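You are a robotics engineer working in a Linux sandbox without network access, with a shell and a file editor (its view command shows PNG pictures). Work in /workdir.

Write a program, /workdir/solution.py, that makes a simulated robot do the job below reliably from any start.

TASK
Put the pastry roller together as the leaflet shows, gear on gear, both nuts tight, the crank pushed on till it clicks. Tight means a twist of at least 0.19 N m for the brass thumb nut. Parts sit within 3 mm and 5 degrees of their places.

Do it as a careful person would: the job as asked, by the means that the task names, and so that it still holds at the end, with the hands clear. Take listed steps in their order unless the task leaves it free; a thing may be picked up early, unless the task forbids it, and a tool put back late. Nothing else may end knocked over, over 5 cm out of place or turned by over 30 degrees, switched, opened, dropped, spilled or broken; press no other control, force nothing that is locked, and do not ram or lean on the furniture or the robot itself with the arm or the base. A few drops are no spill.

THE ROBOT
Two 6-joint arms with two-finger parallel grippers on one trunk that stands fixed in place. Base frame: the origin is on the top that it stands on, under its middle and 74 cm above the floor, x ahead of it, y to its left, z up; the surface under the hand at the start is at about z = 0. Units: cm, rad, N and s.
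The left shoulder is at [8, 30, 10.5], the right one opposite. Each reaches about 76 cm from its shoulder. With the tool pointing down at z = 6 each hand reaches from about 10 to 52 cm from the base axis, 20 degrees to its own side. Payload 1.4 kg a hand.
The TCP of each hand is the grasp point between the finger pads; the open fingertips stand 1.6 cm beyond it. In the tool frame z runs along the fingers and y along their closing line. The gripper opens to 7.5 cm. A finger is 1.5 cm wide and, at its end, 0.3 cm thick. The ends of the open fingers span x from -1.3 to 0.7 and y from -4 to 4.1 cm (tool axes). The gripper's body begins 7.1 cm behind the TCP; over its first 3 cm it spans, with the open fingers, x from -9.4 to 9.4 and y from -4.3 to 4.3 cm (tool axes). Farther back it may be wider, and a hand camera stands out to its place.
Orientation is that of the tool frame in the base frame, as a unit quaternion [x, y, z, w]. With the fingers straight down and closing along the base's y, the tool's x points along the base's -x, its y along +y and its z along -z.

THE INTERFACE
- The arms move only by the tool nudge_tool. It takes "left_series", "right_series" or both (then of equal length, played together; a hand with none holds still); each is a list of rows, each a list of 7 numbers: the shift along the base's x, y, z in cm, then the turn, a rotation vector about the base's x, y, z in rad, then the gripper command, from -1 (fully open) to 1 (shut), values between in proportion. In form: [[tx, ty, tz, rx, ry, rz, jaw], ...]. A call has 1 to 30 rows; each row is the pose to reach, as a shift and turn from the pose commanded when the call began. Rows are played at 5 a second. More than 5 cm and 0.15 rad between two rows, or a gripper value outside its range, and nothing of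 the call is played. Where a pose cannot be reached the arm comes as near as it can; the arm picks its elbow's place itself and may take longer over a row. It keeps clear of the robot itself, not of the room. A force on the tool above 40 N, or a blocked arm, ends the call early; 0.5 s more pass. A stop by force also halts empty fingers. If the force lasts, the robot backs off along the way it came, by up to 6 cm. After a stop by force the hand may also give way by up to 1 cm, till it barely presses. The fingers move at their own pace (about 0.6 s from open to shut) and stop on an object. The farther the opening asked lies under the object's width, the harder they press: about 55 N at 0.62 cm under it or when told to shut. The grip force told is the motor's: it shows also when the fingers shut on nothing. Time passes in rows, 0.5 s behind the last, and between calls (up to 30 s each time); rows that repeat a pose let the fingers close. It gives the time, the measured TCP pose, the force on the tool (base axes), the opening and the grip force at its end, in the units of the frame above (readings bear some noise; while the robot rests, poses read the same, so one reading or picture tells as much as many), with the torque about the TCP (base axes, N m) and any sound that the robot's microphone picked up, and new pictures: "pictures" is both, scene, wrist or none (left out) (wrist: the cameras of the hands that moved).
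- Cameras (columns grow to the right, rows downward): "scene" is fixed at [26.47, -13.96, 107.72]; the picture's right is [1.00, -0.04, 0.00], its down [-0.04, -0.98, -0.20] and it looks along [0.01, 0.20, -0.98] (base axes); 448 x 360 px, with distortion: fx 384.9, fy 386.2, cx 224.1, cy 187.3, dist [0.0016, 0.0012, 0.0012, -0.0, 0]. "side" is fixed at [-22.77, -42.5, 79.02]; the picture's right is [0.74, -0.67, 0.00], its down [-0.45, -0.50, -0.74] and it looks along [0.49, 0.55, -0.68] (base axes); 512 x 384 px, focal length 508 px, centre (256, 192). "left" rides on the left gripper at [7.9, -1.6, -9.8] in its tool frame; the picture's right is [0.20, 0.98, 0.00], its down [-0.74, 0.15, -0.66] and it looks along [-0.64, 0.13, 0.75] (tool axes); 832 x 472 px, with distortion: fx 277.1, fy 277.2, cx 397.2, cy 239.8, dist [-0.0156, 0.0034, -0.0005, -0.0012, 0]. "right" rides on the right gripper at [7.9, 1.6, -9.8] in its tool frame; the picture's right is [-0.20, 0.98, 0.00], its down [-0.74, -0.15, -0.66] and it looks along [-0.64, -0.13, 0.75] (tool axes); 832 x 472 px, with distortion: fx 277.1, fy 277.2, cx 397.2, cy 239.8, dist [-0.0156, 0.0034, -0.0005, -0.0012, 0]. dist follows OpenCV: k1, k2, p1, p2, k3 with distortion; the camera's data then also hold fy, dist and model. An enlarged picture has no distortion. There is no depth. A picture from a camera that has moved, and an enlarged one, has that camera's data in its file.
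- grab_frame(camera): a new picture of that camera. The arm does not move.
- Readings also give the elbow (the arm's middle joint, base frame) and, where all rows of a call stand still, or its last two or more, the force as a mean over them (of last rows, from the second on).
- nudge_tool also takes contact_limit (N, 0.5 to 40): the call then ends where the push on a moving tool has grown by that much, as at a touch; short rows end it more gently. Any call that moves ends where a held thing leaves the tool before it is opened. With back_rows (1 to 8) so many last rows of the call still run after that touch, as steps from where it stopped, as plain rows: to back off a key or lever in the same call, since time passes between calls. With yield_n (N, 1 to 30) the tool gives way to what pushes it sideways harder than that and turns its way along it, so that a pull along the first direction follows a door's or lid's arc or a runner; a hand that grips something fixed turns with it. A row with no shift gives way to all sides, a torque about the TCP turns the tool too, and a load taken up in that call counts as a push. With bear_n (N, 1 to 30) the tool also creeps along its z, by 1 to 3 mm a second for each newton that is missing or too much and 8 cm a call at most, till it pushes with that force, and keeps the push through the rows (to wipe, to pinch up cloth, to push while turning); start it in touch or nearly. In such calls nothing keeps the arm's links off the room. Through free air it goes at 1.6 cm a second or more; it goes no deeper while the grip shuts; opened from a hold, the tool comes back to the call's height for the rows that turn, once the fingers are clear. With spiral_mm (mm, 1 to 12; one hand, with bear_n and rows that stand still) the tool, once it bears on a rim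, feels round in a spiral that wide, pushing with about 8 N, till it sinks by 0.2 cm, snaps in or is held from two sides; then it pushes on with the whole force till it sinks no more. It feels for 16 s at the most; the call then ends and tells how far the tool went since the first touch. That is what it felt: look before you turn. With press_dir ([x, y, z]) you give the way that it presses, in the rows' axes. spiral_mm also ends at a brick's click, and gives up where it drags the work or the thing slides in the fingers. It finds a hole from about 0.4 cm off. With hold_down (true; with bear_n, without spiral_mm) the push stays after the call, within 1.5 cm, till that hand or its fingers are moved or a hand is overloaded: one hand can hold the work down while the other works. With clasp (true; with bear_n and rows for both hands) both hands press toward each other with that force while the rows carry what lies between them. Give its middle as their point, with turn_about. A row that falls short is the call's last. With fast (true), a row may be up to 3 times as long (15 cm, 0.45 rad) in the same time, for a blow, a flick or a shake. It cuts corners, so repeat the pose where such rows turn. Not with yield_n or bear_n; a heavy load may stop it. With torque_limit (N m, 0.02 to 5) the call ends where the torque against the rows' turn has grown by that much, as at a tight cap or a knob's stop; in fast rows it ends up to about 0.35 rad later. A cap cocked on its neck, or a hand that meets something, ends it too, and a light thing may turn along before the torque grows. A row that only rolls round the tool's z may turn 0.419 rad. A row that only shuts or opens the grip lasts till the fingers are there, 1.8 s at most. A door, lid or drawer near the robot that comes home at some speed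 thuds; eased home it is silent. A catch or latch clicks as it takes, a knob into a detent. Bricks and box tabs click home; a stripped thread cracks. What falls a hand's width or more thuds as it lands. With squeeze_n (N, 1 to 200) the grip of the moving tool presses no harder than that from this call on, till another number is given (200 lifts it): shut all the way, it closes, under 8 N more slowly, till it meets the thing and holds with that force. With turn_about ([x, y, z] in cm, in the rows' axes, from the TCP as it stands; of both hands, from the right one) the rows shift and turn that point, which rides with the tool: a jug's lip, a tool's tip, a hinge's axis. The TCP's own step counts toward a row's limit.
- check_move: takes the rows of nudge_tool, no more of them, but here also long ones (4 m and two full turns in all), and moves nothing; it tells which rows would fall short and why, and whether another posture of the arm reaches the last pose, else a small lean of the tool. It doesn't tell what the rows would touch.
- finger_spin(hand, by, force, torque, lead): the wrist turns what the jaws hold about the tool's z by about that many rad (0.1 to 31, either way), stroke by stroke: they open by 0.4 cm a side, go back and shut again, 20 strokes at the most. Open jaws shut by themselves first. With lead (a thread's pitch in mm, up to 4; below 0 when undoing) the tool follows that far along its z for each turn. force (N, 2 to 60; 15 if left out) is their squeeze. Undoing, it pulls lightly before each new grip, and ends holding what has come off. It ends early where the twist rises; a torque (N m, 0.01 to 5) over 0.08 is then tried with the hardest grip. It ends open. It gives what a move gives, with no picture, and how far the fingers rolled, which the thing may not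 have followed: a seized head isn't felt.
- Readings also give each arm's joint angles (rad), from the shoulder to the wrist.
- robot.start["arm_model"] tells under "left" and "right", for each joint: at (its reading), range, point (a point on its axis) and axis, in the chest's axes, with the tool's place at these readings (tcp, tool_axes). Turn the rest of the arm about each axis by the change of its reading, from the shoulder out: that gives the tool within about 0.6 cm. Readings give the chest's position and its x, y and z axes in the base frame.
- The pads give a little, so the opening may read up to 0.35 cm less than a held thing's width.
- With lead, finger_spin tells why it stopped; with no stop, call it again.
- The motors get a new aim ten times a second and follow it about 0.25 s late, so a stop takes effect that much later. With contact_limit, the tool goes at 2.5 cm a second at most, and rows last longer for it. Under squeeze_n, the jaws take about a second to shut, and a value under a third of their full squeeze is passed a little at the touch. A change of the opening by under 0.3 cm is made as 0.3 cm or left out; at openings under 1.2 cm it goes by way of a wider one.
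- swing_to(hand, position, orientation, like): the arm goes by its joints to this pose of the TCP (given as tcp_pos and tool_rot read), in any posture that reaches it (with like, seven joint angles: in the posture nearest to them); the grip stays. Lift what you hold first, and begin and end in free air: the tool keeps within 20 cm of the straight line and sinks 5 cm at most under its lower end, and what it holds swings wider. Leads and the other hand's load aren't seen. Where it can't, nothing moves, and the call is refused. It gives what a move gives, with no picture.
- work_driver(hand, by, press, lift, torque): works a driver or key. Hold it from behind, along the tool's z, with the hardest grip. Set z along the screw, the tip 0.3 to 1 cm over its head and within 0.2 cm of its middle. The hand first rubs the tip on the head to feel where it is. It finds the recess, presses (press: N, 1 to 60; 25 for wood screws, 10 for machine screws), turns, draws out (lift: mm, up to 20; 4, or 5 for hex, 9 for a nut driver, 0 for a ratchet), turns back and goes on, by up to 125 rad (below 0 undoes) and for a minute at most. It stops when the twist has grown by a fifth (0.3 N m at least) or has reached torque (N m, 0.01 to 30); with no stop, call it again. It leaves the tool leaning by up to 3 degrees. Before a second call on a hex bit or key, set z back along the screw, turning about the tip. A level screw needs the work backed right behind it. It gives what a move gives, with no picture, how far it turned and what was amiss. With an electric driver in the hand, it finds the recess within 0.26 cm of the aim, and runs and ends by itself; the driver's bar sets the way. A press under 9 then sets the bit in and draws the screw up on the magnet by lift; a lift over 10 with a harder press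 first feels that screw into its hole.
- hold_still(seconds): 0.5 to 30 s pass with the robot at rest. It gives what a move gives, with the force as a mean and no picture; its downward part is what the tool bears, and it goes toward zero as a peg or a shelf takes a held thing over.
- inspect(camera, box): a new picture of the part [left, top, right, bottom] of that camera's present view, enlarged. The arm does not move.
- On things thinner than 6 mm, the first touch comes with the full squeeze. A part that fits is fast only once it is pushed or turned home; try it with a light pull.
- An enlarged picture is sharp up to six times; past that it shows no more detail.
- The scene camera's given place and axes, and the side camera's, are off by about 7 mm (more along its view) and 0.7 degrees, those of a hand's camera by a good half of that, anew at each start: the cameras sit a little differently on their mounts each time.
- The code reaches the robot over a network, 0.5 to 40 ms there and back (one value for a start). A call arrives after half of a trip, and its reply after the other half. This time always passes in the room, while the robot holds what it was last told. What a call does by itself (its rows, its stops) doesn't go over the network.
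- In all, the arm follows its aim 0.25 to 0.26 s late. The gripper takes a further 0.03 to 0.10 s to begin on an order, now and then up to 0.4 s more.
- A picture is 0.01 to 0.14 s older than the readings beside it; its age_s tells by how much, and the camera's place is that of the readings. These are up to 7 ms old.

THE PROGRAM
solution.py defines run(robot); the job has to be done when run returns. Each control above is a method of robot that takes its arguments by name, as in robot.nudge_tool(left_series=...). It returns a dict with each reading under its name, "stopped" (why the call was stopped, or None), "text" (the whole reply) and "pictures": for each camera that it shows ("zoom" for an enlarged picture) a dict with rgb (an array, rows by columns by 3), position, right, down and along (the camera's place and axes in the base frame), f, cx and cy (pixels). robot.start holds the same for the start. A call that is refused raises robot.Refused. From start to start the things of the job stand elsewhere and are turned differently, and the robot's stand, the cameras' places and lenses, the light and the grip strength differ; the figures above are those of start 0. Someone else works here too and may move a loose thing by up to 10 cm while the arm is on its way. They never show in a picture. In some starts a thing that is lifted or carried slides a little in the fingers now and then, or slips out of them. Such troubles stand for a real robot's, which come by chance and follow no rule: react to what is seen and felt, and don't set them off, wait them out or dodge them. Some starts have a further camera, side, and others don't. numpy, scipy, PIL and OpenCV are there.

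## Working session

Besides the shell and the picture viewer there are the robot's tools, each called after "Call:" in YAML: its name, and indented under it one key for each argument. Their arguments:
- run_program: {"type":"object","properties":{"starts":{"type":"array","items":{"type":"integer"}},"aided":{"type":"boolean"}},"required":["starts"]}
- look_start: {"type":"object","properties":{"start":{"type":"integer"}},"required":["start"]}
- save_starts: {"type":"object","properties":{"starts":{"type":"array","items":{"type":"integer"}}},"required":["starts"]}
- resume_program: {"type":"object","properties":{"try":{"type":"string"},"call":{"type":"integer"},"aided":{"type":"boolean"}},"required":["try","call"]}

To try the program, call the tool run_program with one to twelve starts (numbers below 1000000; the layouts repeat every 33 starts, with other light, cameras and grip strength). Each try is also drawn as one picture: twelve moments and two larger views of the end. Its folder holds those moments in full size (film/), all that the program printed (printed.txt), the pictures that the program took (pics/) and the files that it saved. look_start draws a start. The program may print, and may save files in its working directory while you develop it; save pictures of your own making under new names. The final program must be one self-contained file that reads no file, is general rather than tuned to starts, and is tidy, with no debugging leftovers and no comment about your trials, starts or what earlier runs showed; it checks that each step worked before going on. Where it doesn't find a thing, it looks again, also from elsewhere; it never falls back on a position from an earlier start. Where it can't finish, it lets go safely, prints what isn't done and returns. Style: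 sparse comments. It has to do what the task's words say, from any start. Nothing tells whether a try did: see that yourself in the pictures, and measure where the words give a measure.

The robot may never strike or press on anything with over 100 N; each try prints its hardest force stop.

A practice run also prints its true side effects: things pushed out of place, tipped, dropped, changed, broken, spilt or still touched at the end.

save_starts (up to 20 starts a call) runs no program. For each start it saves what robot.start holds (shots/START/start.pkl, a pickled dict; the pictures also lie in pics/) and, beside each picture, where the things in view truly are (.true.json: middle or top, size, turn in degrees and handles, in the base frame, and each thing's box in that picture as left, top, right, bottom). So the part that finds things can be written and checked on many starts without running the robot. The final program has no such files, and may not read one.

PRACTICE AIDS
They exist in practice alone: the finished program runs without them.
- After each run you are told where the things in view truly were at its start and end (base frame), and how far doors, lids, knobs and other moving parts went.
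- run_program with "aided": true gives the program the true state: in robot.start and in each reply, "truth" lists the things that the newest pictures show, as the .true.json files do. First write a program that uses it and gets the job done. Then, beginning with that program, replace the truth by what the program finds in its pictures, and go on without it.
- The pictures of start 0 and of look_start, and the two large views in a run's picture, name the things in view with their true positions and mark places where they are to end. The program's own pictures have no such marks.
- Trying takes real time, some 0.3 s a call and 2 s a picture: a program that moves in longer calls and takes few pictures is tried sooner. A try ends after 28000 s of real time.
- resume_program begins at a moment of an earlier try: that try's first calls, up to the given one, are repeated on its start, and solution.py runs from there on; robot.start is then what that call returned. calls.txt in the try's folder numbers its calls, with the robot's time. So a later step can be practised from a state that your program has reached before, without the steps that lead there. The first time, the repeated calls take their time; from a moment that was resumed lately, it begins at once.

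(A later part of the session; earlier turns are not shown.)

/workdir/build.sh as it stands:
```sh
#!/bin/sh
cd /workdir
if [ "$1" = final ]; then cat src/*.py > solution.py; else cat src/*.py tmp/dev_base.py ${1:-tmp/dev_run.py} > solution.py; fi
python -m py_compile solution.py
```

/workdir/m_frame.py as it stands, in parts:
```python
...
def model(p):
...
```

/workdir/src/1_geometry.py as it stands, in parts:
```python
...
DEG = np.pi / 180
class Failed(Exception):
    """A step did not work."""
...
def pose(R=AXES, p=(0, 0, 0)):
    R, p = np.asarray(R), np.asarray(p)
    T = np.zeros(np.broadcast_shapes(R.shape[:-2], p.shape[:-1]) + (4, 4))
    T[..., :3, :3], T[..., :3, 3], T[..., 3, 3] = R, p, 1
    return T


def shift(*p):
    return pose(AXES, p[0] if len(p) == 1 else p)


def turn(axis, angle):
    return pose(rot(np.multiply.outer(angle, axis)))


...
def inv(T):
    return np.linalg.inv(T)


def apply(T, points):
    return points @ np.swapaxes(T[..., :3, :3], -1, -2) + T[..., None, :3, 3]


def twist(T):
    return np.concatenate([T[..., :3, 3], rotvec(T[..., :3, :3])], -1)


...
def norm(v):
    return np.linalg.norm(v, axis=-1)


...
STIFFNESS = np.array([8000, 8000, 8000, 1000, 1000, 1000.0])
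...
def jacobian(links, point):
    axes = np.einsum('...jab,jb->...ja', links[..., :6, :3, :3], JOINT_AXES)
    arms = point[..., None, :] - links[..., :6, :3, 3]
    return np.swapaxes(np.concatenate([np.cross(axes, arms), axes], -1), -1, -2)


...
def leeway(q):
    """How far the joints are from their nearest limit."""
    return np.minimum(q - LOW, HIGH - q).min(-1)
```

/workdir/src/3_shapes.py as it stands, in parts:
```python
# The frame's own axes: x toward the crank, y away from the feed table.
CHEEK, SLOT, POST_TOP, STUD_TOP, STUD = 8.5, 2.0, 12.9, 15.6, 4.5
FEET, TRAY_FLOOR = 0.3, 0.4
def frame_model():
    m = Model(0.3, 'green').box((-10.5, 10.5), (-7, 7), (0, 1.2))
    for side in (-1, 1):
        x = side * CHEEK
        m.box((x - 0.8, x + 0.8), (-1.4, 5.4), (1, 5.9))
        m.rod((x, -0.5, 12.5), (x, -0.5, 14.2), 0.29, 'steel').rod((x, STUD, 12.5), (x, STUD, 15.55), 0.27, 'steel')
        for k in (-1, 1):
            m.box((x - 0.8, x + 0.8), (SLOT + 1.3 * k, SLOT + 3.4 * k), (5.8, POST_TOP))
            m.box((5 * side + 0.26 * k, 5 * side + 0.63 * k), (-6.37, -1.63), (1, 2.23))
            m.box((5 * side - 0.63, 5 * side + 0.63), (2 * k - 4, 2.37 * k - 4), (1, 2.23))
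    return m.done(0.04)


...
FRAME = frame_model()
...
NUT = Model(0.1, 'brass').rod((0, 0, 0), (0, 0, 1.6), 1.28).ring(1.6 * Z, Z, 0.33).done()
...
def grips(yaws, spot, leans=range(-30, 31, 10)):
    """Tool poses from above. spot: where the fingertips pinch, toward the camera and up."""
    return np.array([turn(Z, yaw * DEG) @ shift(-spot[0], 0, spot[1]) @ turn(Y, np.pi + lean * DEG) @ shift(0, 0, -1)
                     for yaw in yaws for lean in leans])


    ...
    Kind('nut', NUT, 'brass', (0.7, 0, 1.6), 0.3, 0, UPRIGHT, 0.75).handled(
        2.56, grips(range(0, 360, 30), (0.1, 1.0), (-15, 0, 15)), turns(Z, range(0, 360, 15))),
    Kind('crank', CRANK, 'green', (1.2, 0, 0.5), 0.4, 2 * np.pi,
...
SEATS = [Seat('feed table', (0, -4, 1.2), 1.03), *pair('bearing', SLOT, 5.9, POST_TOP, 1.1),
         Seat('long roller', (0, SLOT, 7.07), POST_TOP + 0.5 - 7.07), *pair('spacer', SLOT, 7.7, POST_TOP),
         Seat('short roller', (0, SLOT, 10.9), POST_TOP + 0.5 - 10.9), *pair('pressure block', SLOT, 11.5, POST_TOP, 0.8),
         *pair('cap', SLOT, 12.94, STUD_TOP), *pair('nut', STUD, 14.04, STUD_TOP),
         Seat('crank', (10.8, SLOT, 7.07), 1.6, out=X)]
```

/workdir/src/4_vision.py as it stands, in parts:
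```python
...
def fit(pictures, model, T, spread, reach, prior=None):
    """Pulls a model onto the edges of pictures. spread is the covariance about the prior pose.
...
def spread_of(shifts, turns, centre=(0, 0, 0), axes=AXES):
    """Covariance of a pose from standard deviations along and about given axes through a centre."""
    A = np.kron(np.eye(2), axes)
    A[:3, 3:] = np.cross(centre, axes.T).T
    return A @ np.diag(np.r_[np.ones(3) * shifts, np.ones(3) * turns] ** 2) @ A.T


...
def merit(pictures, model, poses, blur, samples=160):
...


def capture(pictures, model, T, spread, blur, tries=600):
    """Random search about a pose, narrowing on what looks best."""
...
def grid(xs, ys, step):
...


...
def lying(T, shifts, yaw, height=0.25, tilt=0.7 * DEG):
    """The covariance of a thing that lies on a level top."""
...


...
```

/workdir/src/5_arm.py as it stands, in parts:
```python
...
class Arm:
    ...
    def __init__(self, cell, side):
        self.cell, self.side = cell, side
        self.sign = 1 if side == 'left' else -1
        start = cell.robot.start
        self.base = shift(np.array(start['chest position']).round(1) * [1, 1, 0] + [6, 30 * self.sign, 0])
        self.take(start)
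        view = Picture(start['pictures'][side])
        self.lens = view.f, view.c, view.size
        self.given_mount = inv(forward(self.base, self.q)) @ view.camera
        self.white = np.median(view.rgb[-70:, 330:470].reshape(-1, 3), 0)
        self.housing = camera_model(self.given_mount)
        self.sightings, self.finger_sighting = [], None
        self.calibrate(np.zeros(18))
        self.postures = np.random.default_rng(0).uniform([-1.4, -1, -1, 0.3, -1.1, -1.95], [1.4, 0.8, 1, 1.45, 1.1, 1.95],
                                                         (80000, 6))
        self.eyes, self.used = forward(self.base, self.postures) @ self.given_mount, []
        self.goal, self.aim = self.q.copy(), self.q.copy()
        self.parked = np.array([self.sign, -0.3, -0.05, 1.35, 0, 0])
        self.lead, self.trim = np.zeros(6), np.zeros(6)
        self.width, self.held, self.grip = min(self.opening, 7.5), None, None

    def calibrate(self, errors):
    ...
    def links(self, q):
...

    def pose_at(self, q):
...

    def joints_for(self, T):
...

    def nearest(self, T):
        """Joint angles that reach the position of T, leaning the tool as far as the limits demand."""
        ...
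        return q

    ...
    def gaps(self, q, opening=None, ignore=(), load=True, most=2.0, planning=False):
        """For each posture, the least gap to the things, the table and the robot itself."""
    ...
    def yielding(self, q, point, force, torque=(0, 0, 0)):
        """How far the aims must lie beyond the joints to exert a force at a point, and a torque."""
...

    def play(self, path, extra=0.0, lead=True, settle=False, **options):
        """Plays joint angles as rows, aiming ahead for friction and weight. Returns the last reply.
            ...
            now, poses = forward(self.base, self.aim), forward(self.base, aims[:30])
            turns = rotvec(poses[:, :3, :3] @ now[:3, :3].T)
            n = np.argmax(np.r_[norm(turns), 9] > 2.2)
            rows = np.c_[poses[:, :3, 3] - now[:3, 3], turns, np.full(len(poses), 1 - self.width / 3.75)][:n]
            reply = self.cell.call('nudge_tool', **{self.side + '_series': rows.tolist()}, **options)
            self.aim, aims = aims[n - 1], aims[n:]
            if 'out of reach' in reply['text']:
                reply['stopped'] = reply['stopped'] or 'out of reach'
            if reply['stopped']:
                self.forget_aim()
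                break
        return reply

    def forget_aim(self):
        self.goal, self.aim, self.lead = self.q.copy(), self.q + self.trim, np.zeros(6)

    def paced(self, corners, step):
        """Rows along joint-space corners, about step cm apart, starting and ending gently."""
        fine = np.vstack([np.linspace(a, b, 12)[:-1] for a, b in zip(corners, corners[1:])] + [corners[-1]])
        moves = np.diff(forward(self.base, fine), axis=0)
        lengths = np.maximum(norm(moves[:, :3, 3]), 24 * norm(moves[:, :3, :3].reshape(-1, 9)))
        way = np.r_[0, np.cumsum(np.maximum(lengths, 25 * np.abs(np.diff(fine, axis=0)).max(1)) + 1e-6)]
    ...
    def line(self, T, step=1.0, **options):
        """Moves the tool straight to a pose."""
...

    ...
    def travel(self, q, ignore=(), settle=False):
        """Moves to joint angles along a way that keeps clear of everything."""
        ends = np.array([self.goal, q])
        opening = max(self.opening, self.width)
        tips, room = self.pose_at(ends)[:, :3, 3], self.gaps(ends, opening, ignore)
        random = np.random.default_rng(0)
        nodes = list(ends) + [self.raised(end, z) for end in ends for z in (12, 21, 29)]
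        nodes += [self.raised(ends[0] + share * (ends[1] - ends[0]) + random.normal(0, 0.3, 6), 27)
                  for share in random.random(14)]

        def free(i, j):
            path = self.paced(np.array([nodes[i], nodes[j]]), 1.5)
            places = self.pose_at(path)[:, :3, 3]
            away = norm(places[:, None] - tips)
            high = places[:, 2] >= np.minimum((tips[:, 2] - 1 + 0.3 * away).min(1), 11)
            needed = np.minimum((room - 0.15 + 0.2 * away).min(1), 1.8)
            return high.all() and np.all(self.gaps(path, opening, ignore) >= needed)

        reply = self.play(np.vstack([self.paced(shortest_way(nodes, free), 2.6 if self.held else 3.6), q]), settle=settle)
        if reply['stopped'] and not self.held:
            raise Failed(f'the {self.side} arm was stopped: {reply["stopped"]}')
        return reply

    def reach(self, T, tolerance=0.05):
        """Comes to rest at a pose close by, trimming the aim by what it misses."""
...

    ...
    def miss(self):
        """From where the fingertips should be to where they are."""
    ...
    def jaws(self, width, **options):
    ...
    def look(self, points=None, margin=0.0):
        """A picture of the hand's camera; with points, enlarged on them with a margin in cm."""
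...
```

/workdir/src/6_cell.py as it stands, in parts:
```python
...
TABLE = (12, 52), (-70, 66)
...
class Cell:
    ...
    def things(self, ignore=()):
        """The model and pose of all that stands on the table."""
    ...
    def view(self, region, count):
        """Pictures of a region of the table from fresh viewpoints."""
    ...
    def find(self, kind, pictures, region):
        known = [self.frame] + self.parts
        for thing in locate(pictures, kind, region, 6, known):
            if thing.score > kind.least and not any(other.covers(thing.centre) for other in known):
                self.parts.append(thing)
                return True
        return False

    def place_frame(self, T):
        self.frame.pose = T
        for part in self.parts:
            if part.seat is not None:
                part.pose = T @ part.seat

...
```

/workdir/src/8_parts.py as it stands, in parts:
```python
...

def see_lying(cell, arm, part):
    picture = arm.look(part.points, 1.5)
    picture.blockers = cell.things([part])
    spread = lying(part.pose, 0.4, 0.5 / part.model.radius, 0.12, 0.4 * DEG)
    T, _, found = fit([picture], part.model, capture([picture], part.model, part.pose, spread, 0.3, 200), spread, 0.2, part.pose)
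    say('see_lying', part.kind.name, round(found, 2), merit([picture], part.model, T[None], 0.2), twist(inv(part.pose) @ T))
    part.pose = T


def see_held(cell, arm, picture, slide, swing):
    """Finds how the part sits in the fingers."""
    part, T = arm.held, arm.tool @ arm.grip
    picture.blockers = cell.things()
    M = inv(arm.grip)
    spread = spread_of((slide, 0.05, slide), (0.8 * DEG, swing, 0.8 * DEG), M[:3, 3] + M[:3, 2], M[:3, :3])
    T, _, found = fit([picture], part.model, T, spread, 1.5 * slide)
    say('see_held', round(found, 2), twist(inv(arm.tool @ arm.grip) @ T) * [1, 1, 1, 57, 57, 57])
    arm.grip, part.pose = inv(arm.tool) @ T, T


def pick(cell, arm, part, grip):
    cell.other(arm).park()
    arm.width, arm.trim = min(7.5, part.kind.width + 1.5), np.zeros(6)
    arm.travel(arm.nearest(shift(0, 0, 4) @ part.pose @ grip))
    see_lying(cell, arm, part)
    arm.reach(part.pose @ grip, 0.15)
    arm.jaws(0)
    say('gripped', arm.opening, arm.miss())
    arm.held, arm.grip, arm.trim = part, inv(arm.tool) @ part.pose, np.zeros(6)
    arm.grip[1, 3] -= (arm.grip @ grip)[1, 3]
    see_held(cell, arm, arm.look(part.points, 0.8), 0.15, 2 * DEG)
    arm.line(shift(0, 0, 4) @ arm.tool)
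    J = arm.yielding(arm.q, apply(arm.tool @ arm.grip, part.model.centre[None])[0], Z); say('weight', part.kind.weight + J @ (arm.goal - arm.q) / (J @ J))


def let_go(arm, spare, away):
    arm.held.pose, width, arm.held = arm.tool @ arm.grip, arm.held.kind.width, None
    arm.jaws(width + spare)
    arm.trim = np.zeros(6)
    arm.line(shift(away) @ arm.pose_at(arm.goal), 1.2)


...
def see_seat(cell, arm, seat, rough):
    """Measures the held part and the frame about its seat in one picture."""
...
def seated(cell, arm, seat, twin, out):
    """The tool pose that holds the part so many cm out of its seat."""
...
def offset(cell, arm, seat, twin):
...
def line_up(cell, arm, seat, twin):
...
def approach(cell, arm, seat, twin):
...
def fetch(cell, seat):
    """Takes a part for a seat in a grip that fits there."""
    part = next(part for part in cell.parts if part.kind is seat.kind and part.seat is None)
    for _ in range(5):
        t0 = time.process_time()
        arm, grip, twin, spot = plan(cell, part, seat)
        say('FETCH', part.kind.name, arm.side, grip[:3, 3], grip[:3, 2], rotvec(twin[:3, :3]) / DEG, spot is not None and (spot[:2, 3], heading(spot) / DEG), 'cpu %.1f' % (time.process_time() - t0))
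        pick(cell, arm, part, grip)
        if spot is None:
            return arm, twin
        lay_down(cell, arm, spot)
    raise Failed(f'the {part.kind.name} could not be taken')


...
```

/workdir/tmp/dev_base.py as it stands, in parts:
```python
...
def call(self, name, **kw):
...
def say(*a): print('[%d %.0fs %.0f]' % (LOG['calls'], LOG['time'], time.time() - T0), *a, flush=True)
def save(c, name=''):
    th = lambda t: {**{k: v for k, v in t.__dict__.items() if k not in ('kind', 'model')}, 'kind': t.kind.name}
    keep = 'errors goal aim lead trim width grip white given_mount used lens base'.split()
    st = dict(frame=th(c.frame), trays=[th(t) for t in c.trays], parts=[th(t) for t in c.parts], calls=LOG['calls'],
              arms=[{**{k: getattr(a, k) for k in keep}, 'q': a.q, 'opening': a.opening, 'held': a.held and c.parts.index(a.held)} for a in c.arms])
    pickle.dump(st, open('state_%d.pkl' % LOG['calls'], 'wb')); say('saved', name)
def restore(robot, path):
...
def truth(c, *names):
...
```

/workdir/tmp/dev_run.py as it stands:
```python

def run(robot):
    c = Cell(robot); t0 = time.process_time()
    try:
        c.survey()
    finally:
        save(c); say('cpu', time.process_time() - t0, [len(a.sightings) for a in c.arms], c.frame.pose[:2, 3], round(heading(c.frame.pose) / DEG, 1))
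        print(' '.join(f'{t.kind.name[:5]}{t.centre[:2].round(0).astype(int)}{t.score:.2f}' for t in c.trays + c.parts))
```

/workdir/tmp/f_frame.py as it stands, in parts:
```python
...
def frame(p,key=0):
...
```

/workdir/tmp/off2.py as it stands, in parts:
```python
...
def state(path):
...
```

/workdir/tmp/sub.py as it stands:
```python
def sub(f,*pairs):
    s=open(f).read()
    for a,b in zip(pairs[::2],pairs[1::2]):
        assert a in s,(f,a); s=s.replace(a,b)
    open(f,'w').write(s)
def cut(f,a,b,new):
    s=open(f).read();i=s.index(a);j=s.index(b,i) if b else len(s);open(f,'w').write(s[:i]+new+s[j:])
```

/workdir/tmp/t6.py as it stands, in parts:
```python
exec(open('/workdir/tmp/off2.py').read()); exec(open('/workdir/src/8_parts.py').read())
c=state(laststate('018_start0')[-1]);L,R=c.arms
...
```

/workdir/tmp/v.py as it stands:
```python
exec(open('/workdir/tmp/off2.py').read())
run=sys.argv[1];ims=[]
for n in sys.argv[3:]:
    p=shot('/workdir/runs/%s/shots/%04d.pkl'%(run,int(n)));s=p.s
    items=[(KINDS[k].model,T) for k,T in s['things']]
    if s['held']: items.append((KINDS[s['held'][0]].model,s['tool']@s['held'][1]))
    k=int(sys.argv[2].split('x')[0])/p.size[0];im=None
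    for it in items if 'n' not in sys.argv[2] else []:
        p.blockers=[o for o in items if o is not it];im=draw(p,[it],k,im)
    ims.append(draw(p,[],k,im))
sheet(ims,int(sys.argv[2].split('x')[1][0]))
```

```bash
cd /workdir && cat > tmp/t8.py <<'E'
exec(open('/workdir/tmp/off2.py').read())
c = state('runs/022_start0/state_528.pkl')
a=c.arms[0]
print(a.errors)
for seat in SEATS[11:13]:
  print(norm((c.frame.pose@seat.pose)[:2,3]-a.stand[:2,3]))
  for out in (1.5,.7,0):
    res=[]
    for lean in (-20,-10,0,5,10,15,20,25,30):
        hold=grips([0],(0.1,1.0),[lean])[0]
        yaws=np.arange(0,360,5)*DEG
        q=a.joints_for(c.frame.pose@seat.pose@shift(0,0,out)@turn(Z,yaws)@hold)
        good=(leeway(q)>.05); g2=good&(a.gaps(q,3.4,load=False)>.1)
        res.append((lean,good.sum()*5,g2.sum()*5))
    print(out,res)
E
OMP_NUM_THREADS=1 python tmp/t8.py | sed 's/np.int64//g'; python tmp/v.py 022_start0 620x2 526 518 486 458
```

```text
[-0.009  0.005 -0.007 -0.006  0.044  0.027 -0.001 -0.034 -0.11  -0.003 -0.015 -0.     0.017 -0.012 -0.852 -0.007 -0.     0.001]
29.067972959969232
1.5 [(-20, (150), (150)), (-10, (130), (130)), (0, (0), (0)), (5, (0), (0)), (10, (35), (35)), (15, (50), (50)), (20, (60), (60)), (25, (60), (60)), (30, (70), (70))]
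0.7 [(-20, (160), (160)), (-10, (150), (150)), (0, (0), (0)), (5, (40), (40)), (10, (55), (55)), (15, (60), (60)), (20, (70), (70)), (25, (65), (65)), (30, (75), (75))]
0 [(-20, (165), (165)), (-10, (170), (170)), (0, (30), (30)), (5, (70), (70)), (10, (70), (70)), (15, (75), (75)), (20, (75), (75)), (25, (75), (75)), (30, (80), (80))]
24.05914810237552
1.5 [(-20, (145), (145)), (-10, (130), (130)), (0, (0), (0)), (5, (0), (0)), (10, (20), (20)), (15, (45), (45)), (20, (55), (55)), (25, (60), (60)), (30, (65), (65))]
0.7 [(-20, (155), (155)), (-10, (150), (150)), (0, (0), (0)), (5, (5), (5)), (10, (50), (50)), (15, (60), (60)), (20, (70), (70)), (25, (70), (70)), (30, (70), (70))]
0 [(-20, (160), (160)), (-10, (170), (170)), (0, (105), (105)), (5, (65), (65)), (10, (70), (70)), (15, (75), (75)), (20, (85), (85)), (25, (80), (80)), (30, (80), (80))]
```

View /workdir/tmp/a.png

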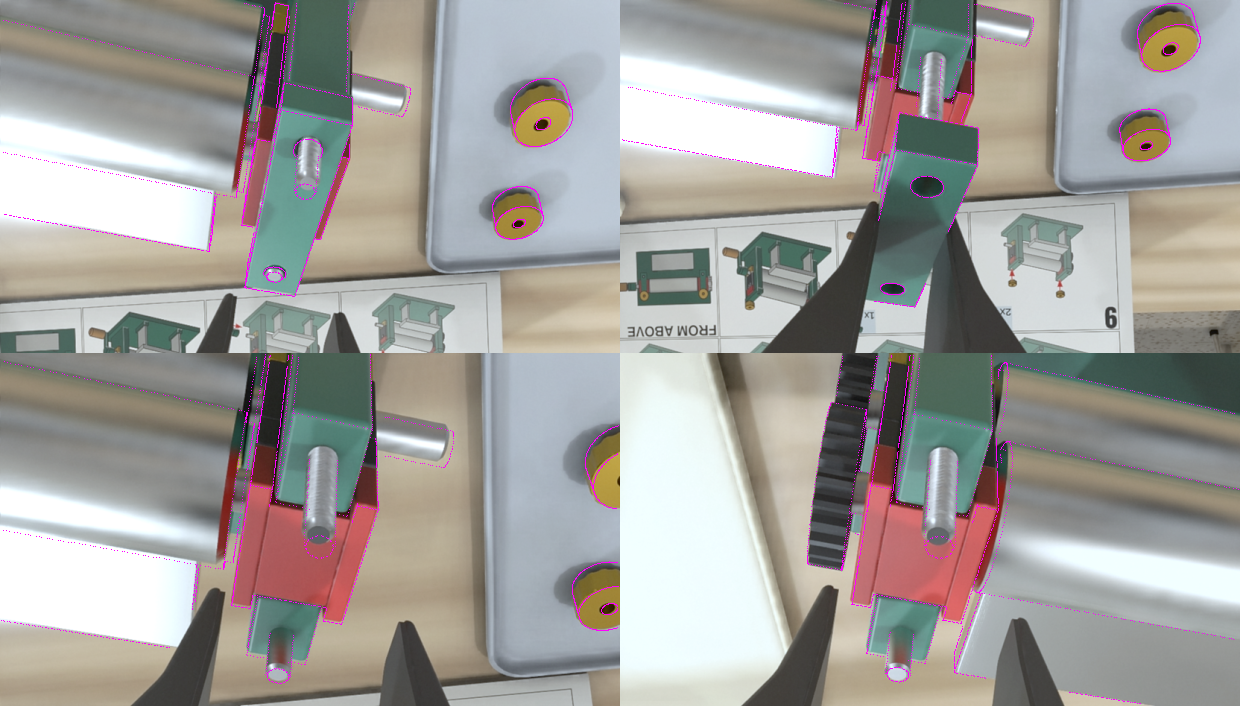

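```bash
cd /workdir && python - <<'E'
exec(open('tmp/sub.py').read())
sub('src/3_shapes.py', "(x, STUD, 15.55), 0.27", "(x, STUD, 15.3), 0.28", "12.9, 15.6, 4.5", "12.9, 15.35, 4.5",
 "grips(range(0, 360, 30), (0.1, 1.0), (-15, 0, 15))", "grips(range(0, 360, 30), (0.1, 0.9), [-14])")
E
cat > tmp/x1.py <<'E'

def swing(arm, T, hold):
    yaws = np.arange(360, -360, -4) * DEG
    good = leeway(arm.joints_for(T @ turn(Z, yaws) @ hold)) > 0.07
    runs = [list(g) for k, g in itertools.groupby(range(len(yaws)), lambda i: good[i]) if k]
    return yaws[max(runs, key=len)]

def nut_truth(c):
    t = c.call('grab_frame', camera='scene').get('truth') or []
    t = t if isinstance(t, list) else t['things']
    print('    ', [x for x in t if 'nut' in x['name'] and x['centre'][2] > 5])

def torque(arm, axis_point):
    J = jacobian(arm.links(arm.q), axis_point)
    w = np.linalg.solve(J.T, STIFFNESS * (arm.goal + arm.trim - arm.q))
    return w * [1, 1, 1, .01, .01, .01]

def run(robot):
    c = restore(robot, '/workdir/runs/022_start0/state_528.pkl')
    try:
        seat = SEATS[11]
        arm, twin = fetch(c, seat)
        part = arm.held
        yaws = swing(arm, c.frame.pose @ seat.pose @ shift(0, 0, 1.7), inv(arm.grip)); say(yaws[[0, -1]] / DEG)
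        twin = turn(Z, yaws[2])
        approach(c, arm, seat, twin)
        line_up(c, arm, seat, twin)
        for h in (1.3, 1.1, .9, .7, .5):
            arm.line(seated(c, arm, seat, twin, h), .3, settle=True)
            say(h, offset(c, arm, seat, twin), torque(arm, (arm.tool @ arm.grip)[:3, 3]), arm.reading['force'])
        see_seat(c, arm, seat, False); say(offset(c, arm, seat, twin))
        nut_truth(c); save(c)
        hold = inv(arm.grip)
        out = offset(c, arm, seat, twin)[2]
        for n in range(7):
            T = c.frame.pose @ seat.pose @ shift(0, 0, out - .3)
            path = arm.nearest(T @ turn(Z, yaws[2:, ]) @ hold)
            arm.play(path[1::2]); arm.play([path[-1]] * 2)
            say('stroke', n, offset(c, arm, seat, turn(Z, yaws[-1])), torque(arm, T[:3, 3]), arm.reading['force'], arm.reading['wrist_torque'], arm.reading['finger_force'], arm.opening)
            arm.play(arm.nearest(c.frame.pose @ seat.pose @ shift(0, 0, out) @ turn(Z, yaws[-1]) @ hold))
            arm.held = None; arm.jaws(3.5)
            T = c.frame.pose @ seat.pose @ shift(0, 0, out)
            arm.play(arm.nearest(T @ turn(Z, yaws[::-1][:-2]) @ hold)[::2], settle=True)
            picture = arm.look(apply(T, NUT.points), 1.5)
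            picture.blockers = [(FRAME, c.frame.pose)][:0]
            N, _, found = fit([picture], NUT, T, spread_of((.15, .15, .2), (DEG, DEG, 1e-3)), .25)
            say('nut', found, twist(inv(c.frame.pose @ seat.pose) @ N))
            part.pose = N
            nut_truth(c)
            arm.jaws(2.35); say(arm.opening, arm.reading['finger_force'])
            arm.held = part
        arm.held = None; arm.jaws(3.5); arm.line(shift(0, 0, 3) @ arm.tool)
    finally:
        truth(c); save(c)
E
./build.sh tmp/x1.py
```

```text
(no output)
```

Call:
resume_program:
  try: "022_start0"
  call: 528
  aided: true

```text
start 0: the program ran to its end; ended at 1505 s after 89 calls; force stops 0; side effects: none; picture: runs/023_start0/film.png
truly, at the start (base frame, cm): dough roller frame middle [37.4, 11.5, 7.8], turned -179.0 degrees; brass bearing middle [24.0, 43.4, 1.3], turned -90.0 degrees; brass bearing middle [30.8, 43.4, 1.3], turned -90.0 degrees; spacer block middle [24.0, 37.0, 2.3], turned -90.0 degrees; spacer block middle [30.8, 37.0, 2.3], turned -90.0 degrees; pressure block middle [24.0, 30.6, 1.1], turned -90.0 degrees; pressure block middle [30.8, 30.6, 1.1], turned -90.0 degrees; long-axle roller middle [30.3, -18.1, 2.3], turned 172.0 degrees; short-axle roller middle [23.5, -15.9, 2.3], turned 171.0 degrees; feed table middle [41.5, -14.1, 4.2], turned -98.0 degrees; cheek cap middle [41.5, 43.6, 1.0], turned -90.0 degrees; cheek cap middle [41.5, 37.8, 1.0], turned -90.0 degrees; crank middle [38.8, -26.9, 1.5], turned -8.0 degrees; brass thumb nut middle [38.0, 31.0, 1.2], turned -90.0 degrees; brass thumb nut middle [44.5, 31.0, 1.2], turned -90.0 degrees; grey tray middle [34.5, 37.0, 0.6], turned -90.0 degrees
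truly, at the end (base frame, cm): dough roller frame middle [29.5, 12.1, 7.8], turned 68.0 degrees; brass bearing middle [24.5, 5.0, 7.1], turned -112.0 degrees; brass bearing middle [30.8, 20.7, 7.1], turned -112.0 degrees; spacer block middle [24.5, 4.9, 9.9], turned -112.0 degrees; spacer block middle [30.8, 20.8, 9.9], turned -112.0 degrees; pressure block middle [30.9, 20.8, 12.5], turned -112.0 degrees; pressure block middle [24.5, 4.9, 12.5], turned -112.0 degrees; long-axle roller middle [27.9, 13.4, 7.4], turned -22.0 degrees; short-axle roller middle [27.4, 12.2, 11.2], turned -22.0 degrees; feed table middle [33.3, 10.7, 5.3], turned -112.0 degrees; cheek cap middle [30.8, 20.8, 13.8], turned -111.0 degrees; cheek cap middle [24.5, 5.0, 13.8], turned -112.0 degrees; crank middle [38.7, -26.9, 1.5], turned -8.0 degrees; brass thumb nut middle [40.8, 36.8, 1.2], turned -87.0 degrees; brass thumb nut middle [44.5, 31.0, 1.2], turned -90.0 degrees; yellow t-shirt middle [21.2, -50.0, 2.2], its own corners (two of the hem, then the upper outer ends) [[16.1, -52.3, 0.3], [21.6, -49.4, 0.2], [24.4, -56.2, 0.1], [16.8, -38.5, 0.2]], the middle of its top edge [25.7, -46.5, 0.2], 22% lying open
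 -0.03  0.01 -1.09 -0.23  0.02]
[550 1363s 516] see_frame 0.53 [ 0.04  0.07 -0.04 -0.16  0.33  0.28]
[550 1363s 516] [-0.3  -0.34  0.65 -1.27 -0.31 -0.23]
     []
[551 1363s 517] saved 
[553 1371s 546] stroke 0 [-0.26  0.6   0.3   1.6   0.26 -0.25] [ 0.7   0.81 -0.65 -0.18 -0.17  0.02] [-1.8, 2.4, -1.0] [-0.03, -0.01, 0.04] 41.3 0.0
[558 1382s 590] nut 0.10767023516373357 [-0.13 -0.04  0.69  0.01 -0.01  0.  ]
     []
[560 1383s 596] 2.34 0.0
[562 1390s 628] stroke 1 [-0.06  1.75  0.58  3.69  0.01  0.05] [ 2.5   1.18 -3.28 -0.45 -0.18 -0.03] [-4.8, 3.5, -0.7] [-0.04, -0.11, 0.01] 0.0 2.34
[567 1401s 675] nut 0.1230120087458326 [-0.1   0.03  0.56 -0.01 -0.    0.  ]
     []
[569 1403s 681] 2.27 0.1
[571 1410s 710] stroke 2 [-0.18  1.73  0.58  3.46  0.3  -0.07] [ 4.16 -0.19 -1.61  0.    0.26 -0.05] [-4.4, 2.1, 0.6] [-0.04, -0.08, 0.01] 0.0 2.3
[576 1421s 752] nut 0.12420144784257872 [-0.13  0.03  0.57 -0.01 -0.   -0.  ]
     []
[578 1422s 757] 2.34 0.0
[580 1430s 784] stroke 3 [-0.22  1.76  0.61  3.67  0.41 -0.35] [ 2.65  1.15 -3.31 -0.39 -0.18  0.03] [-4.7, 2.7, -1.8] [-0.04, 0.01, 0.01] 0.0 2.34
[585 1441s 822] nut 0.12319471715933254 [-0.17 -0.09  0.68  0.01 -0.   -0.  ]
     []
[587 1442s 827] 2.27 0.1
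[589 1450s 852] stroke 4 [-0.13  1.73  0.6   3.45  0.13 -0.49] [ 3.43  0.47 -2.57 -0.23  0.07  0.04] [-4.5, 2.9, -0.3] [-0.02, -0.13, 0.03] 0.1 2.3
[594 1461s 894] nut 0.12216123630506259 [-0.17 -0.08  0.65  0.01  0.    0.  ]
     []
[596 1462s 899] 2.34 0.0
[598 1469s 924] stroke 5 [-0.12  1.74  0.64  3.6   0.08  0.07] [ 2.41  1.96 -4.16 -0.65 -0.24 -0.03] [-4.6, 4.8, -1.7] [-0.03, -0.07, 0.02] 0.1 2.34
[603 1480s 966] nut 0.10644248095417445 [-0.17 -0.1   0.69 -0.    0.01  0.  ]
     []
[605 1482s 971] 2.27 0.0
[607 1489s 1000] stroke 6 [-0.17  1.7   0.62  3.48  0.15 -0.17] [ 2.73  1.86 -3.77 -0.59 -0.15 -0.01] [-4.9, 2.1, -0.9] [-0.04, -0.06, 0.01] 0.2 2.27
[612 1500s 1043] nut 0.10994199358873136 [-0.14 -0.06  0.69  0.    0.   -0.  ]
     []
[614 1502s 1048] 2.3 0.0
   TRUE s bearing [-8.5  2.   7.1] [6.2, 8.0] t0; s bearing [8.5 2.  7.1] [6.2, 8.0] t0; cer block [-8.5  1.9  9.9] [8.0, 11.8] t0; cer block [8.6 2.1 9.9] [8.0, 11.8] t0; ure block [ 8.6  2.  12.5] [11.8, 13.3] t0; ure block [-8.5  1.9 12.5] [11.8, 13.3] t0; le roller [0.6 2.  7.4] [5.3, 9.5] t90; le roller [-0.7  2.  11.2] [9.1, 13.3] t90; eed table [ 0.1 -4.   5.3] [1.5, 9.0] t0; cheek cap [ 8.6  2.1 13.8] [13.3, 14.4] t0; cheek cap [-8.5  2.  13.8] [13.3, 14.4] t0
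[617 1505s 1057] saved
```

```bash
cd /workdir && head -32 runs/023_start0/printed.txt | cut -c1-220; ls runs/023_start0/shots; python tmp/v.py 023_start0 420x3 $(ls runs/023_start0/shots | head -6 | cut -c1-4)
```

```text
[528 0s 434] FETCH nut left [0.   0.34 1.87] [-0.   -0.24 -0.97] [  0.   0. -15.] False cpu 0.1
[531 1310s 441] see_lying nut 0.0 [0.09] [-0.03 -0.17  0.01  0.   -0.    0.  ]
[532 1315s 444]     learn [-0.16 -0.04 -0.03] [ 2.2   0.9  -2.56 -3.26 -2.05 -1.35] [0. 0. 0. 0. 0. 0.]
[533 1318s 447]     learn [0.01 0.01 0.  ] [-0.76  2.55 -3.27  4.16  1.02  1.13] [ 1.76  0.72 -2.05 -2.61 -1.64 -1.08]
[534 1319s 451] gripped 0.0 [0.01 0.04 0.  ]
[535 1319s 452] see_held 0.01 [-0.    0.   -0.   -0.02 -0.   -0.  ]
[536 1321s 454] weight 1.9644182070800593
[536 1321s 454] [ 28. -96.]
[538 1331s 463]     learn [ 0.    0.16 -0.06] [-6.02  4.27 -6.96  1.47  4.48 -1.63] [0. 0. 0. 0. 0. 0.]
[539 1331s 463] see_held 0.09 [-0.05  0.03 -0.05 -0.22 -0.21 -0.03]
[539 1331s 464] see_frame 0.43 [ 0.17  0.17 -0.11 -0.48 -0.18 -0.62]
[540 1335s 467]     learn [-0.07 -0.14 -0.12] [ 6.19 -3.88 -0.77  2.64 -2.29  0.13] [-4.82  3.41 -5.57  1.18  3.58 -1.31]
[541 1335s 467] see_held 0.06 [ 0.04 -0.02  0.01 -0.38  0.32  0.02]
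[541 1335s 467] see_frame 0.53 [-0.14  0.03  0.05  0.3  -0.61 -0.1 ]
[542 1339s 471]     learn [-0.1   0.    0.16] [ 2.87  4.86  1.13 -2.44 -0.36  2.46] [ 0.13  0.31 -6.18  3.29  1.74 -1.2 ]
[543 1342s 473]     learn [0.13 0.04 0.07] [-5.61  3.84 -1.57  3.7   1.49 -0.04] [ 2.42  4.2  -5.28  1.34  1.46  0.77]
[544 1345s 476]     learn [0.03 0.09 0.  ] [-4.43 -0.33  0.53 -2.81  2.91 -0.18] [-0.38  6.11 -6.06  3.19  2.2   0.75]
[544 1345s 476] before [0.1  0.01 1.61 0.23 0.05 0.22]
[545 1349s 479] 1.3 [ 0.   -0.02  1.25  0.23 -0.26 -0.21] [-0.04 -0.92  0.71  0.22  0.    0.04] [-0.2, 0.5, -0.4]
[546 1353s 483] 1.1 [-0.05  0.02  0.98  0.33 -0.21 -0.21] [ 0.57 -1.2   1.55  0.33  0.14  0.04] [-1.9, 1.6, -2.8]
[547 1356s 493] 0.9 [-0.31 -0.14  0.95 -0.32  0.15 -0.26] [ 1.    0.85 -0.21 -0.11  0.2  -0.01] [-0.5, 1.3, -0.5]
[548 1360s 504] 0.7 [-0.31 -0.19  0.9  -0.62  0.64 -0.21] [ 1.43 -2.06  1.03  0.67  0.4   0.07] [-0.8, -0.4, 2.1]
[549 1363s 515] 0.5 [-0.29 -0.25  0.61 -0.49  0.6   0.03] [ 0.54 -1.49  0.86  0.52  0.18  0.03] [-2.5, 1.0, -1.5]
[550 1363s 516] see_held 0.07 [ 0.03 -0.03  0.01 -1.09 -0.23  0.02]
[550 1363s 516] see_frame 0.53 [ 0.04  0.07 -0.04 -0.16  0.33  0.28]
[550 1363s 516] [-0.3  -0.34  0.65 -1.27 -0.31 -0.23]
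     []
[551 1363s 517] saved 
[553 1371s 546] stroke 0 [-0.26  0.6   0.3   1.6   0.26 -0.25] [ 0.7   0.81 -0.65 -0.18 -0.17  0.02] [-1.8, 2.4, -1.0] [-0.03, -0.01, 0.04] 41.3 0.0
[558 1382s 590] nut 0.10767023516373357 [-0.13 -0.04  0.69  0.01 -0.01  0.  ]
     []
[560 1383s 596] 2.34 0.0
0531.pkl
0535.pkl
0539.pkl
0541.pkl
0550.pkl
0558.pkl
0567.pkl
0576.pkl
0585.pkl
0594.pkl
0603.pkl
0612.pkl
```

View /workdir/tmp/a.png

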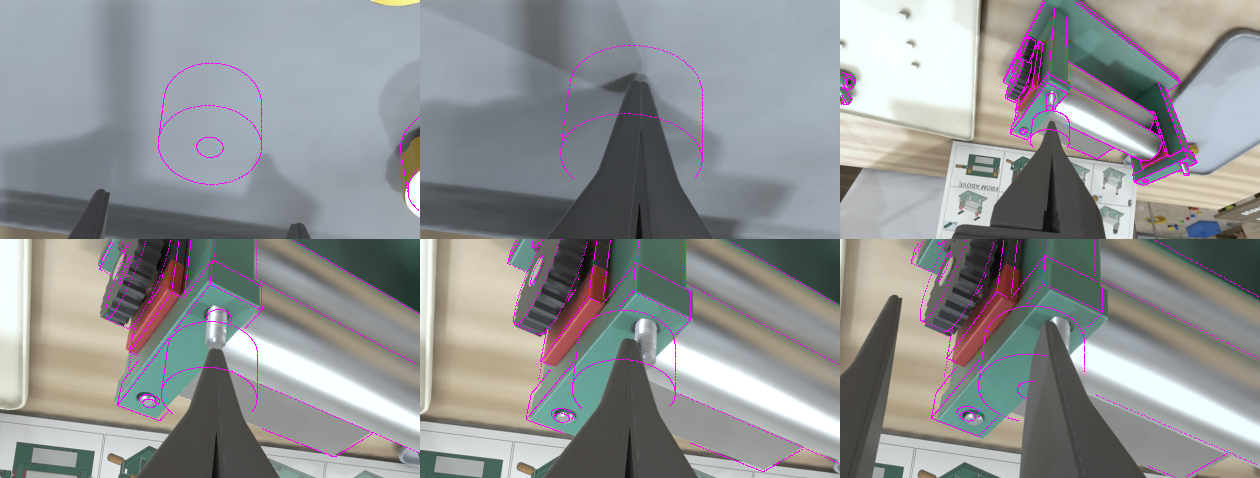

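```bash
cd /workdir && grep -n "short\|  ! " runs/023_start0/printed.txt | cut -c1-300; sed -n '548,572p' runs/023_start0/calls.txt; cat > tmp/t8.py <<'E'
exec(open('/workdir/tmp/off2.py').read())
c = state('runs/023_start0/state_551.pkl')
a=c.arms[0]; seat=SEATS[11]
print(a.q,a.goal,a.aim,a.trim,a.grip)
T=c.frame.pose @ seat.pose @ shift(0, 0, .35)
yaws=np.arange(28,-97,-4)*DEG
P=T@turn(Z,yaws)@inv(a.grip)
q=a.nearest(P)
print(np.c_[q,twist(inv(P)@a.pose_at(q))][::3])
c = state('runs/023_start0/state_617.pkl')
a=c.arms[0]
print(a.q,a.goal,a.aim,a.trim,a.grip)
E
OMP_NUM_THREADS=1 python tmp/t8.py
```

```text
548 1359.7 s nudge_tool
549 1363.2 s nudge_tool
550 1363.2 s inspect
551 1363.3 s grab_frame
552 1369.7 s nudge_tool
553 1370.6 s nudge_tool
554 1371.3 s nudge_tool
555 1372.4 s nudge_tool
556 1379.0 s nudge_tool
557 1381.7 s nudge_tool
558 1381.7 s inspect
559 1381.7 s grab_frame
560 1383.1 s nudge_tool
561 1389.4 s nudge_tool
562 1390.3 s nudge_tool
563 1391.0 s nudge_tool
564 1392.2 s nudge_tool
565 1398.7 s nudge_tool
566 1401.4 s nudge_tool
567 1401.4 s inspect
568 1401.5 s grab_frame
569 1402.8 s nudge_tool
570 1409.1 s nudge_tool
571 1410.0 s nudge_tool
572 1410.8 s nudge_tool
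[-0.95   0.06  -0.     1.378  0.141 -0.947] [-0.949  0.058  0.005  1.387  0.145 -0.945] [-0.951  0.063 -0.002  1.389  0.149 -0.944] [-0.002  0.006 -0.006  0.002  0.003  0.001] [[-0.002  0.977 -0.214  0.083]
 [ 1.     0.002  0.     0.013]
 [ 0.001 -0.214 -0.977  1.942]
 [ 0.     0.     0.     1.   ]]
[[-0.936  0.062  0.009  1.407  0.14  -1.079  0.001  0.002 -0.001 -0.     0.     0.   ]
 [-0.938  0.054  0.018  1.369  0.114 -0.87   0.001  0.001 -0.001 -0.     0.     0.   ]
 [-0.94   0.047  0.026  1.337  0.081 -0.664  0.001  0.001 -0.001 -0.     0.     0.   ]
 [-0.943  0.042  0.033  1.313  0.043 -0.459  0.002  0.001 -0.001 -0.     0.     0.   ]
 [-0.945  0.039  0.037  1.297  0.002 -0.256  0.002  0.    -0.001 -0.     0.     0.   ]
 [-0.948  0.038  0.039  1.291 -0.042 -0.054  0.002  0.    -0.001 -0.     0.     0.   ]
 [-0.951  0.038  0.038  1.294 -0.086  0.147  0.002 -0.    -0.001  0.     0.    -0.   ]
 [-0.954  0.041  0.035  1.307 -0.129  0.35   0.002 -0.001 -0.001  0.     0.    -0.   ]
 [-0.956  0.045  0.029  1.329 -0.168  0.554  0.001 -0.001 -0.001  0.     0.    -0.   ]
 [-0.959  0.051  0.022  1.359 -0.202  0.761  0.001 -0.001 -0.001  0.     0.    -0.   ]
 [-0.96   0.058  0.013  1.396 -0.23   0.97   0.001 -0.002 -0.001  0.     0.    -0.   ]]
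[-0.96   0.099 -0.17   1.468  0.062 -0.894] [-0.955  0.092 -0.16   1.459  0.065 -0.891] [-0.962  0.105 -0.175  1.469  0.061 -0.899] [-0.002  0.006 -0.006  0.002  0.003  0.001] [[-0.002  0.977 -0.214  0.083]
 [ 1.     0.002  0.     0.013]
 [ 0.001 -0.214 -0.977  1.942]
 [ 0.     0.     0.     1.   ]]
```

```bash
cd /workdir && python - <<'E'
exec(open('tmp/sub.py').read())
sub('src/5_arm.py', """            if reply['stopped']:
                self.forget_aim()
                break
        return reply
""", """            if reply['stopped']:
                self.forget_aim()
            if self.held and self.opening < self.hold_width - 0.6:
                raise Failed(f'the {self.release().kind.name} slipped from the fingers')
            if reply['stopped']:
                break
        return reply

    def release(self):
        part, self.held = self.held, None
        part.pose = self.tool @ self.grip
        return part
""", """        self.width, self.held, self.grip = min(self.opening, 7.5), None, None
""", """        self.width, self.held, self.grip, self.hold_width = min(self.opening, 7.5), None, None, 0.0
""", """        if reply['stopped'] and not self.held:
            raise Failed(f'the {self.side} arm was stopped: {reply["stopped"]}')
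        return reply
""", """        if norm(self.miss()) > 2:
            self.forget_aim()
            raise Failed(f'the {self.side} arm did not get through: {reply["stopped"] or "it is held back"}')
""")
sub('tmp/dev_base.py', "trim width grip white", "trim width grip hold_width white")
sub('src/6_cell.py', """    def place_frame(self, T):
""", """    def confirm(self, part, pictures):
        \"\"\"Whether a loose part lies about where it was; if so, its pose is refined.\"\"\"
        for picture in pictures:
            picture.blockers = self.things([part])
        spread = lying(part.pose, 0.4, 0.5 / part.model.radius, 0.15, 0.4 * DEG)
        T = capture(pictures, part.model, part.pose, spread, 0.3, 200)
        T, _, found = fit(pictures, part.model, T, spread, 0.2, part.pose)
        score = merit(pictures, part.model, T[None], 0.25)[0]
        say('confirm', part.kind.name, round(found, 2), round(score, 2), twist(inv(part.pose) @ T))
        for picture in pictures:
            picture.blockers = []
        if found > 0.25 and score > part.kind.least:
            part.pose = T
            return True
        return False

    def find_again(self, part):
        \"\"\"Looks for a part round its last place, then farther off; checks its neighbours on the way.\"\"\"
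        self.parts.remove(part)
        wanted, last = [part.kind], part.centre[:2]
        tiles = sorted(grid((21, 45), (-55, 56), 22), key=lambda tile: norm(tile - last))
        for centre in [last, last, *tiles]:
            region = np.clip(centre[:, None] + [-13, 13], *np.array(TABLE).T[..., None])
            pictures = self.view(region, 2)
            for other in list(self.parts):
                if other.seat is None and norm(other.centre[:2] - centre) < 10 and not self.confirm(other, pictures):
                    self.parts.remove(other)
                    wanted.append(other.kind)
            wanted = [kind for kind in wanted if not self.find(kind, pictures, region)]
            if not wanted:
                return
        raise Failed(f'not found: {", ".join(kind.name for kind in wanted)}')

    def place_frame(self, T):
""", """                self.parts.append(thing)
""", """                self.parts.append(thing)
                say('found', kind.name, thing.centre, thing.score)
""")
cut('src/8_parts.py', 'def see_lying', 'def see_held', '')
sub('src/8_parts.py', """    see_lying(cell, arm, part)
    arm.reach(part.pose @ grip, 0.15)
    arm.jaws(0)
    say('gripped', arm.opening, arm.miss())
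    arm.held, arm.grip, arm.trim = part, inv(arm.tool) @ part.pose, np.zeros(6)
""", """    if not cell.confirm(part, [arm.look(part.points, 1.5)]):
        raise Failed(f'the {part.kind.name} is not where it was')
    arm.reach(part.pose @ grip, 0.15)
    if norm(arm.miss()) > 0.6:
        raise Failed(f'the hand did not get down to the {part.kind.name}')
    arm.jaws(0)
    say('gripped', arm.opening, arm.miss())
    if abs(arm.opening + 0.1 - part.kind.width) > 0.3:
        arm.jaws(part.kind.width + 1.5)
        raise Failed(f'the fingers did not close on the {part.kind.name}')
    arm.held, arm.grip, arm.hold_width, arm.trim = part, inv(arm.tool) @ part.pose, arm.opening, np.zeros(6)
""", """    J = arm.yielding(arm.q, apply(arm.tool @ arm.grip, part.model.centre[None])[0], Z); say('weight', part.kind.weight + J @ (arm.goal - arm.q) / (J @ J))
""", "", """    arm.held.pose, width, arm.held = arm.tool @ arm.grip, arm.held.kind.width, None
    arm.jaws(width + spare)
""", """    arm.release()
    arm.jaws(arm.hold_width + 0.08 + spare)
""")
sub('tmp/x1.py', """        arm, twin = fetch(c, seat)
""", """        try: arm, twin = fetch(c, seat)
        except Failed as e:
            say(e); c.find_again(next(part for part in c.parts if part.kind is seat.kind and part.seat is None))
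            arm, twin = fetch(c, seat)
""", "range(7)", "range(5)", "(1.3, 1.1, .9, .7, .5)", "(1.2, .9, .6)")
E
./build.sh tmp/x1.py
```

```text
(no output)
```

Call:
resume_program:
  try: "022_start0"
  call: 528
  aided: true

```text
start 0: the program ran to its end; ended at 1467 s after 74 calls; force stops 0; side effects: none; picture: runs/024_start0/film.png
truly, at the start (base frame, cm): dough roller frame middle [37.4, 11.5, 7.8], turned -179.0 degrees; brass bearing middle [24.0, 43.4, 1.3], turned -90.0 degrees; brass bearing middle [30.8, 43.4, 1.3], turned -90.0 degrees; spacer block middle [24.0, 37.0, 2.3], turned -90.0 degrees; spacer block middle [30.8, 37.0, 2.3], turned -90.0 degrees; pressure block middle [24.0, 30.6, 1.1], turned -90.0 degrees; pressure block middle [30.8, 30.6, 1.1], turned -90.0 degrees; long-axle roller middle [30.3, -18.1, 2.3], turned 172.0 degrees; short-axle roller middle [23.5, -15.9, 2.3], turned 171.0 degrees; feed table middle [41.5, -14.1, 4.2], turned -98.0 degrees; cheek cap middle [41.5, 43.6, 1.0], turned -90.0 degrees; cheek cap middle [41.5, 37.8, 1.0], turned -90.0 degrees; crank middle [38.8, -26.9, 1.5], turned -8.0 degrees; brass thumb nut middle [38.0, 31.0, 1.2], turned -90.0 degrees; brass thumb nut middle [44.5, 31.0, 1.2], turned -90.0 degrees; grey tray middle [34.5, 37.0, 0.6], turned -90.0 degrees
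truly, at the end (base frame, cm): dough roller frame middle [29.5, 12.1, 7.8], turned 68.0 degrees; spacer block middle [24.5, 4.9, 9.9], turned -112.0 degrees; spacer block middle [30.8, 20.8, 9.9], turned -112.0 degrees; pressure block middle [30.9, 20.7, 12.5], turned -112.0 degrees; pressure block middle [24.5, 4.9, 12.5], turned -112.0 degrees; long-axle roller middle [27.9, 13.4, 7.4], turned -22.0 degrees; short-axle roller middle [27.4, 12.2, 11.2], turned -22.0 degrees; feed table middle [33.3, 10.6, 5.3], turned -112.0 degrees; cheek cap middle [30.8, 20.8, 13.8], turned -111.0 degrees; cheek cap middle [24.4, 5.0, 13.8], turned -112.0 degrees; crank middle [38.7, -26.9, 1.5], turned -8.0 degrees; brass thumb nut middle [40.8, 36.8, 1.2], turned -87.0 degrees; brass thumb nut middle [22.2, 5.9, 15.6], turned 127.0 degrees; yellow t-shirt middle [21.2, -50.0, 2.2], its own corners (two of the hem, then the upper outer ends) [[16.1, -52.3, 0.3], [21.6, -49.4, 0.2], [24.4, -56.2, 0.1], [16.8, -38.5, 0.2]], the middle of its top edge [25.7, -46.5, 0.2], 22% lying open; cream tray middle [32.2, -18.3, 0.6], turned -98.0 degrees; grey tray middle [34.5, 37.0, 0.6], turned -90.0 degrees
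6], 'yaw': -30.0, 'tilt': 1, 'foot_top_z': [15.6, 17.2]}]
[554 1366s 93] saved 
[556 1373s 116] stroke 0 [ 0.04  0.    0.99 -0.4   0.28 -0.2 ] [ 0.75 -2.34  1.48  0.59  0.23  0.02] [-2.9, 1.8, -1.8] [0.03, -0.06, 0.06] 55.5 2.46
[561 1384s 128] nut 0.23698881779466824 [ 0.13 -0.04  1.08 -0.   -0.    0.  ]
     [{'name': 'brass thumb nut', 'centre': [22.2, 5.9, 15.7], 'size': [2.6, 2.6, 1.6], 'yaw': -148.0, 'tilt': 0, 'foot_top_z': [14.9, 16.5]}]
[563 1386s 133] 2.5 15.3
[565 1393s 163] stroke 1 [ 0.14 -0.11  1.04 -0.84 -0.2   0.37] [ 1.59 -1.63  1.24  0.4   0.49 -0.12] [-4.2, 4.2, 0.2] [-0.03, -0.05, 0.03] 14.9 2.5
[570 1404s 177] nut 0.24018746873936303 [ 0.04 -0.05  1.07 -0.    0.    0.  ]
     [{'name': 'brass thumb nut', 'centre': [22.2, 5.9, 15.7], 'size': [2.6, 2.6, 1.6], 'yaw': 103.0, 'tilt': 0, 'foot_top_z': [14.9, 16.5]}]
[572 1406s 182] 2.5 9.7
[574 1412s 211] stroke 2 [ 0.26 -0.13  1.05 -0.71 -0.44  0.44] [-0.12 -0.57 -0.44  0.    0.06 -0.06] [-3.5, 2.1, 1.0] [-0.03, -0.08, 0.1] 9.6 2.5
[579 1424s 224] nut 0.2221378038043656 [ 0.03 -0.06  1.01  0.   -0.    0.  ]
     [{'name': 'brass thumb nut', 'centre': [22.2, 5.9, 15.6], 'size': [2.6, 2.6, 1.6], 'yaw': -9.0, 'tilt': 0, 'foot_top_z': [14.8, 16.4]}]
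[581 1425s 229] 2.5 14.7
[583 1432s 259] stroke 3 [ 0.15 -0.15  1.2  -0.95  0.02  0.39] [ 0.28 -1.18 -0.7   0.21  0.14 -0.07] [-2.4, 2.8, 0.2] [0.0, -0.05, 0.07] 16.0 2.5
[588 1443s 273] nut 0.23890723600674799 [ 0.1  -0.1   0.98  0.   -0.   -0.  ]
     [{'name': 'brass thumb nut', 'centre': [22.2, 5.9, 15.6], 'size': [2.6, 2.6, 1.6], 'yaw': -122.0, 'tilt': 0, 'foot_top_z': [14.8, 16.4]}]
[590 1445s 278] 2.53 15.9
[592 1452s 311] stroke 4 [ 0.24 -0.14  1.04 -0.7  -0.19  0.03] [-0.28 -1.89  0.4   0.36  0.05  0.02] [-2.4, 3.1, 0.2] [-0.04, -0.07, 0.08] 15.4 2.53
[597 1463s 326] nut 0.2423773133767268 [ 0.02 -0.04  0.97 -0.   -0.   -0.  ]
     [{'name': 'brass thumb nut', 'centre': [22.2, 5.9, 15.6], 'size': [2.6, 2.6, 1.6], 'yaw': 127.0, 'tilt': 0, 'foot_top_z': [14.8, 16.4]}]
[599 1464s 331] 2.5 9.8
   TRUE cer block [-8.5  1.9  9.9] [8.0, 11.8] t0; cer block [8.6 2.1 9.9] [8.0, 11.8] t0; ure block [ 8.5  1.9 12.5] [11.8, 13.3] t0; ure block [-8.5  1.9 12.5] [11.8, 13.3] t0; le roller [0.6 2.  7.4] [5.3, 9.5] t90; le roller [-0.7  2.  11.2] [9.1, 13.3] t90; eed table [ 0.  -4.1  5.3] [1.5, 9.0] t0; cheek cap [ 8.6  2.1 13.8] [13.3, 14.4] t0; cheek cap [-8.5  2.1 13.8] [13.3, 14.4] t0; thumb nut [-8.5  4.4 15.6] [14.8, 16.4] t0
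[602 1467s 335] saved
```

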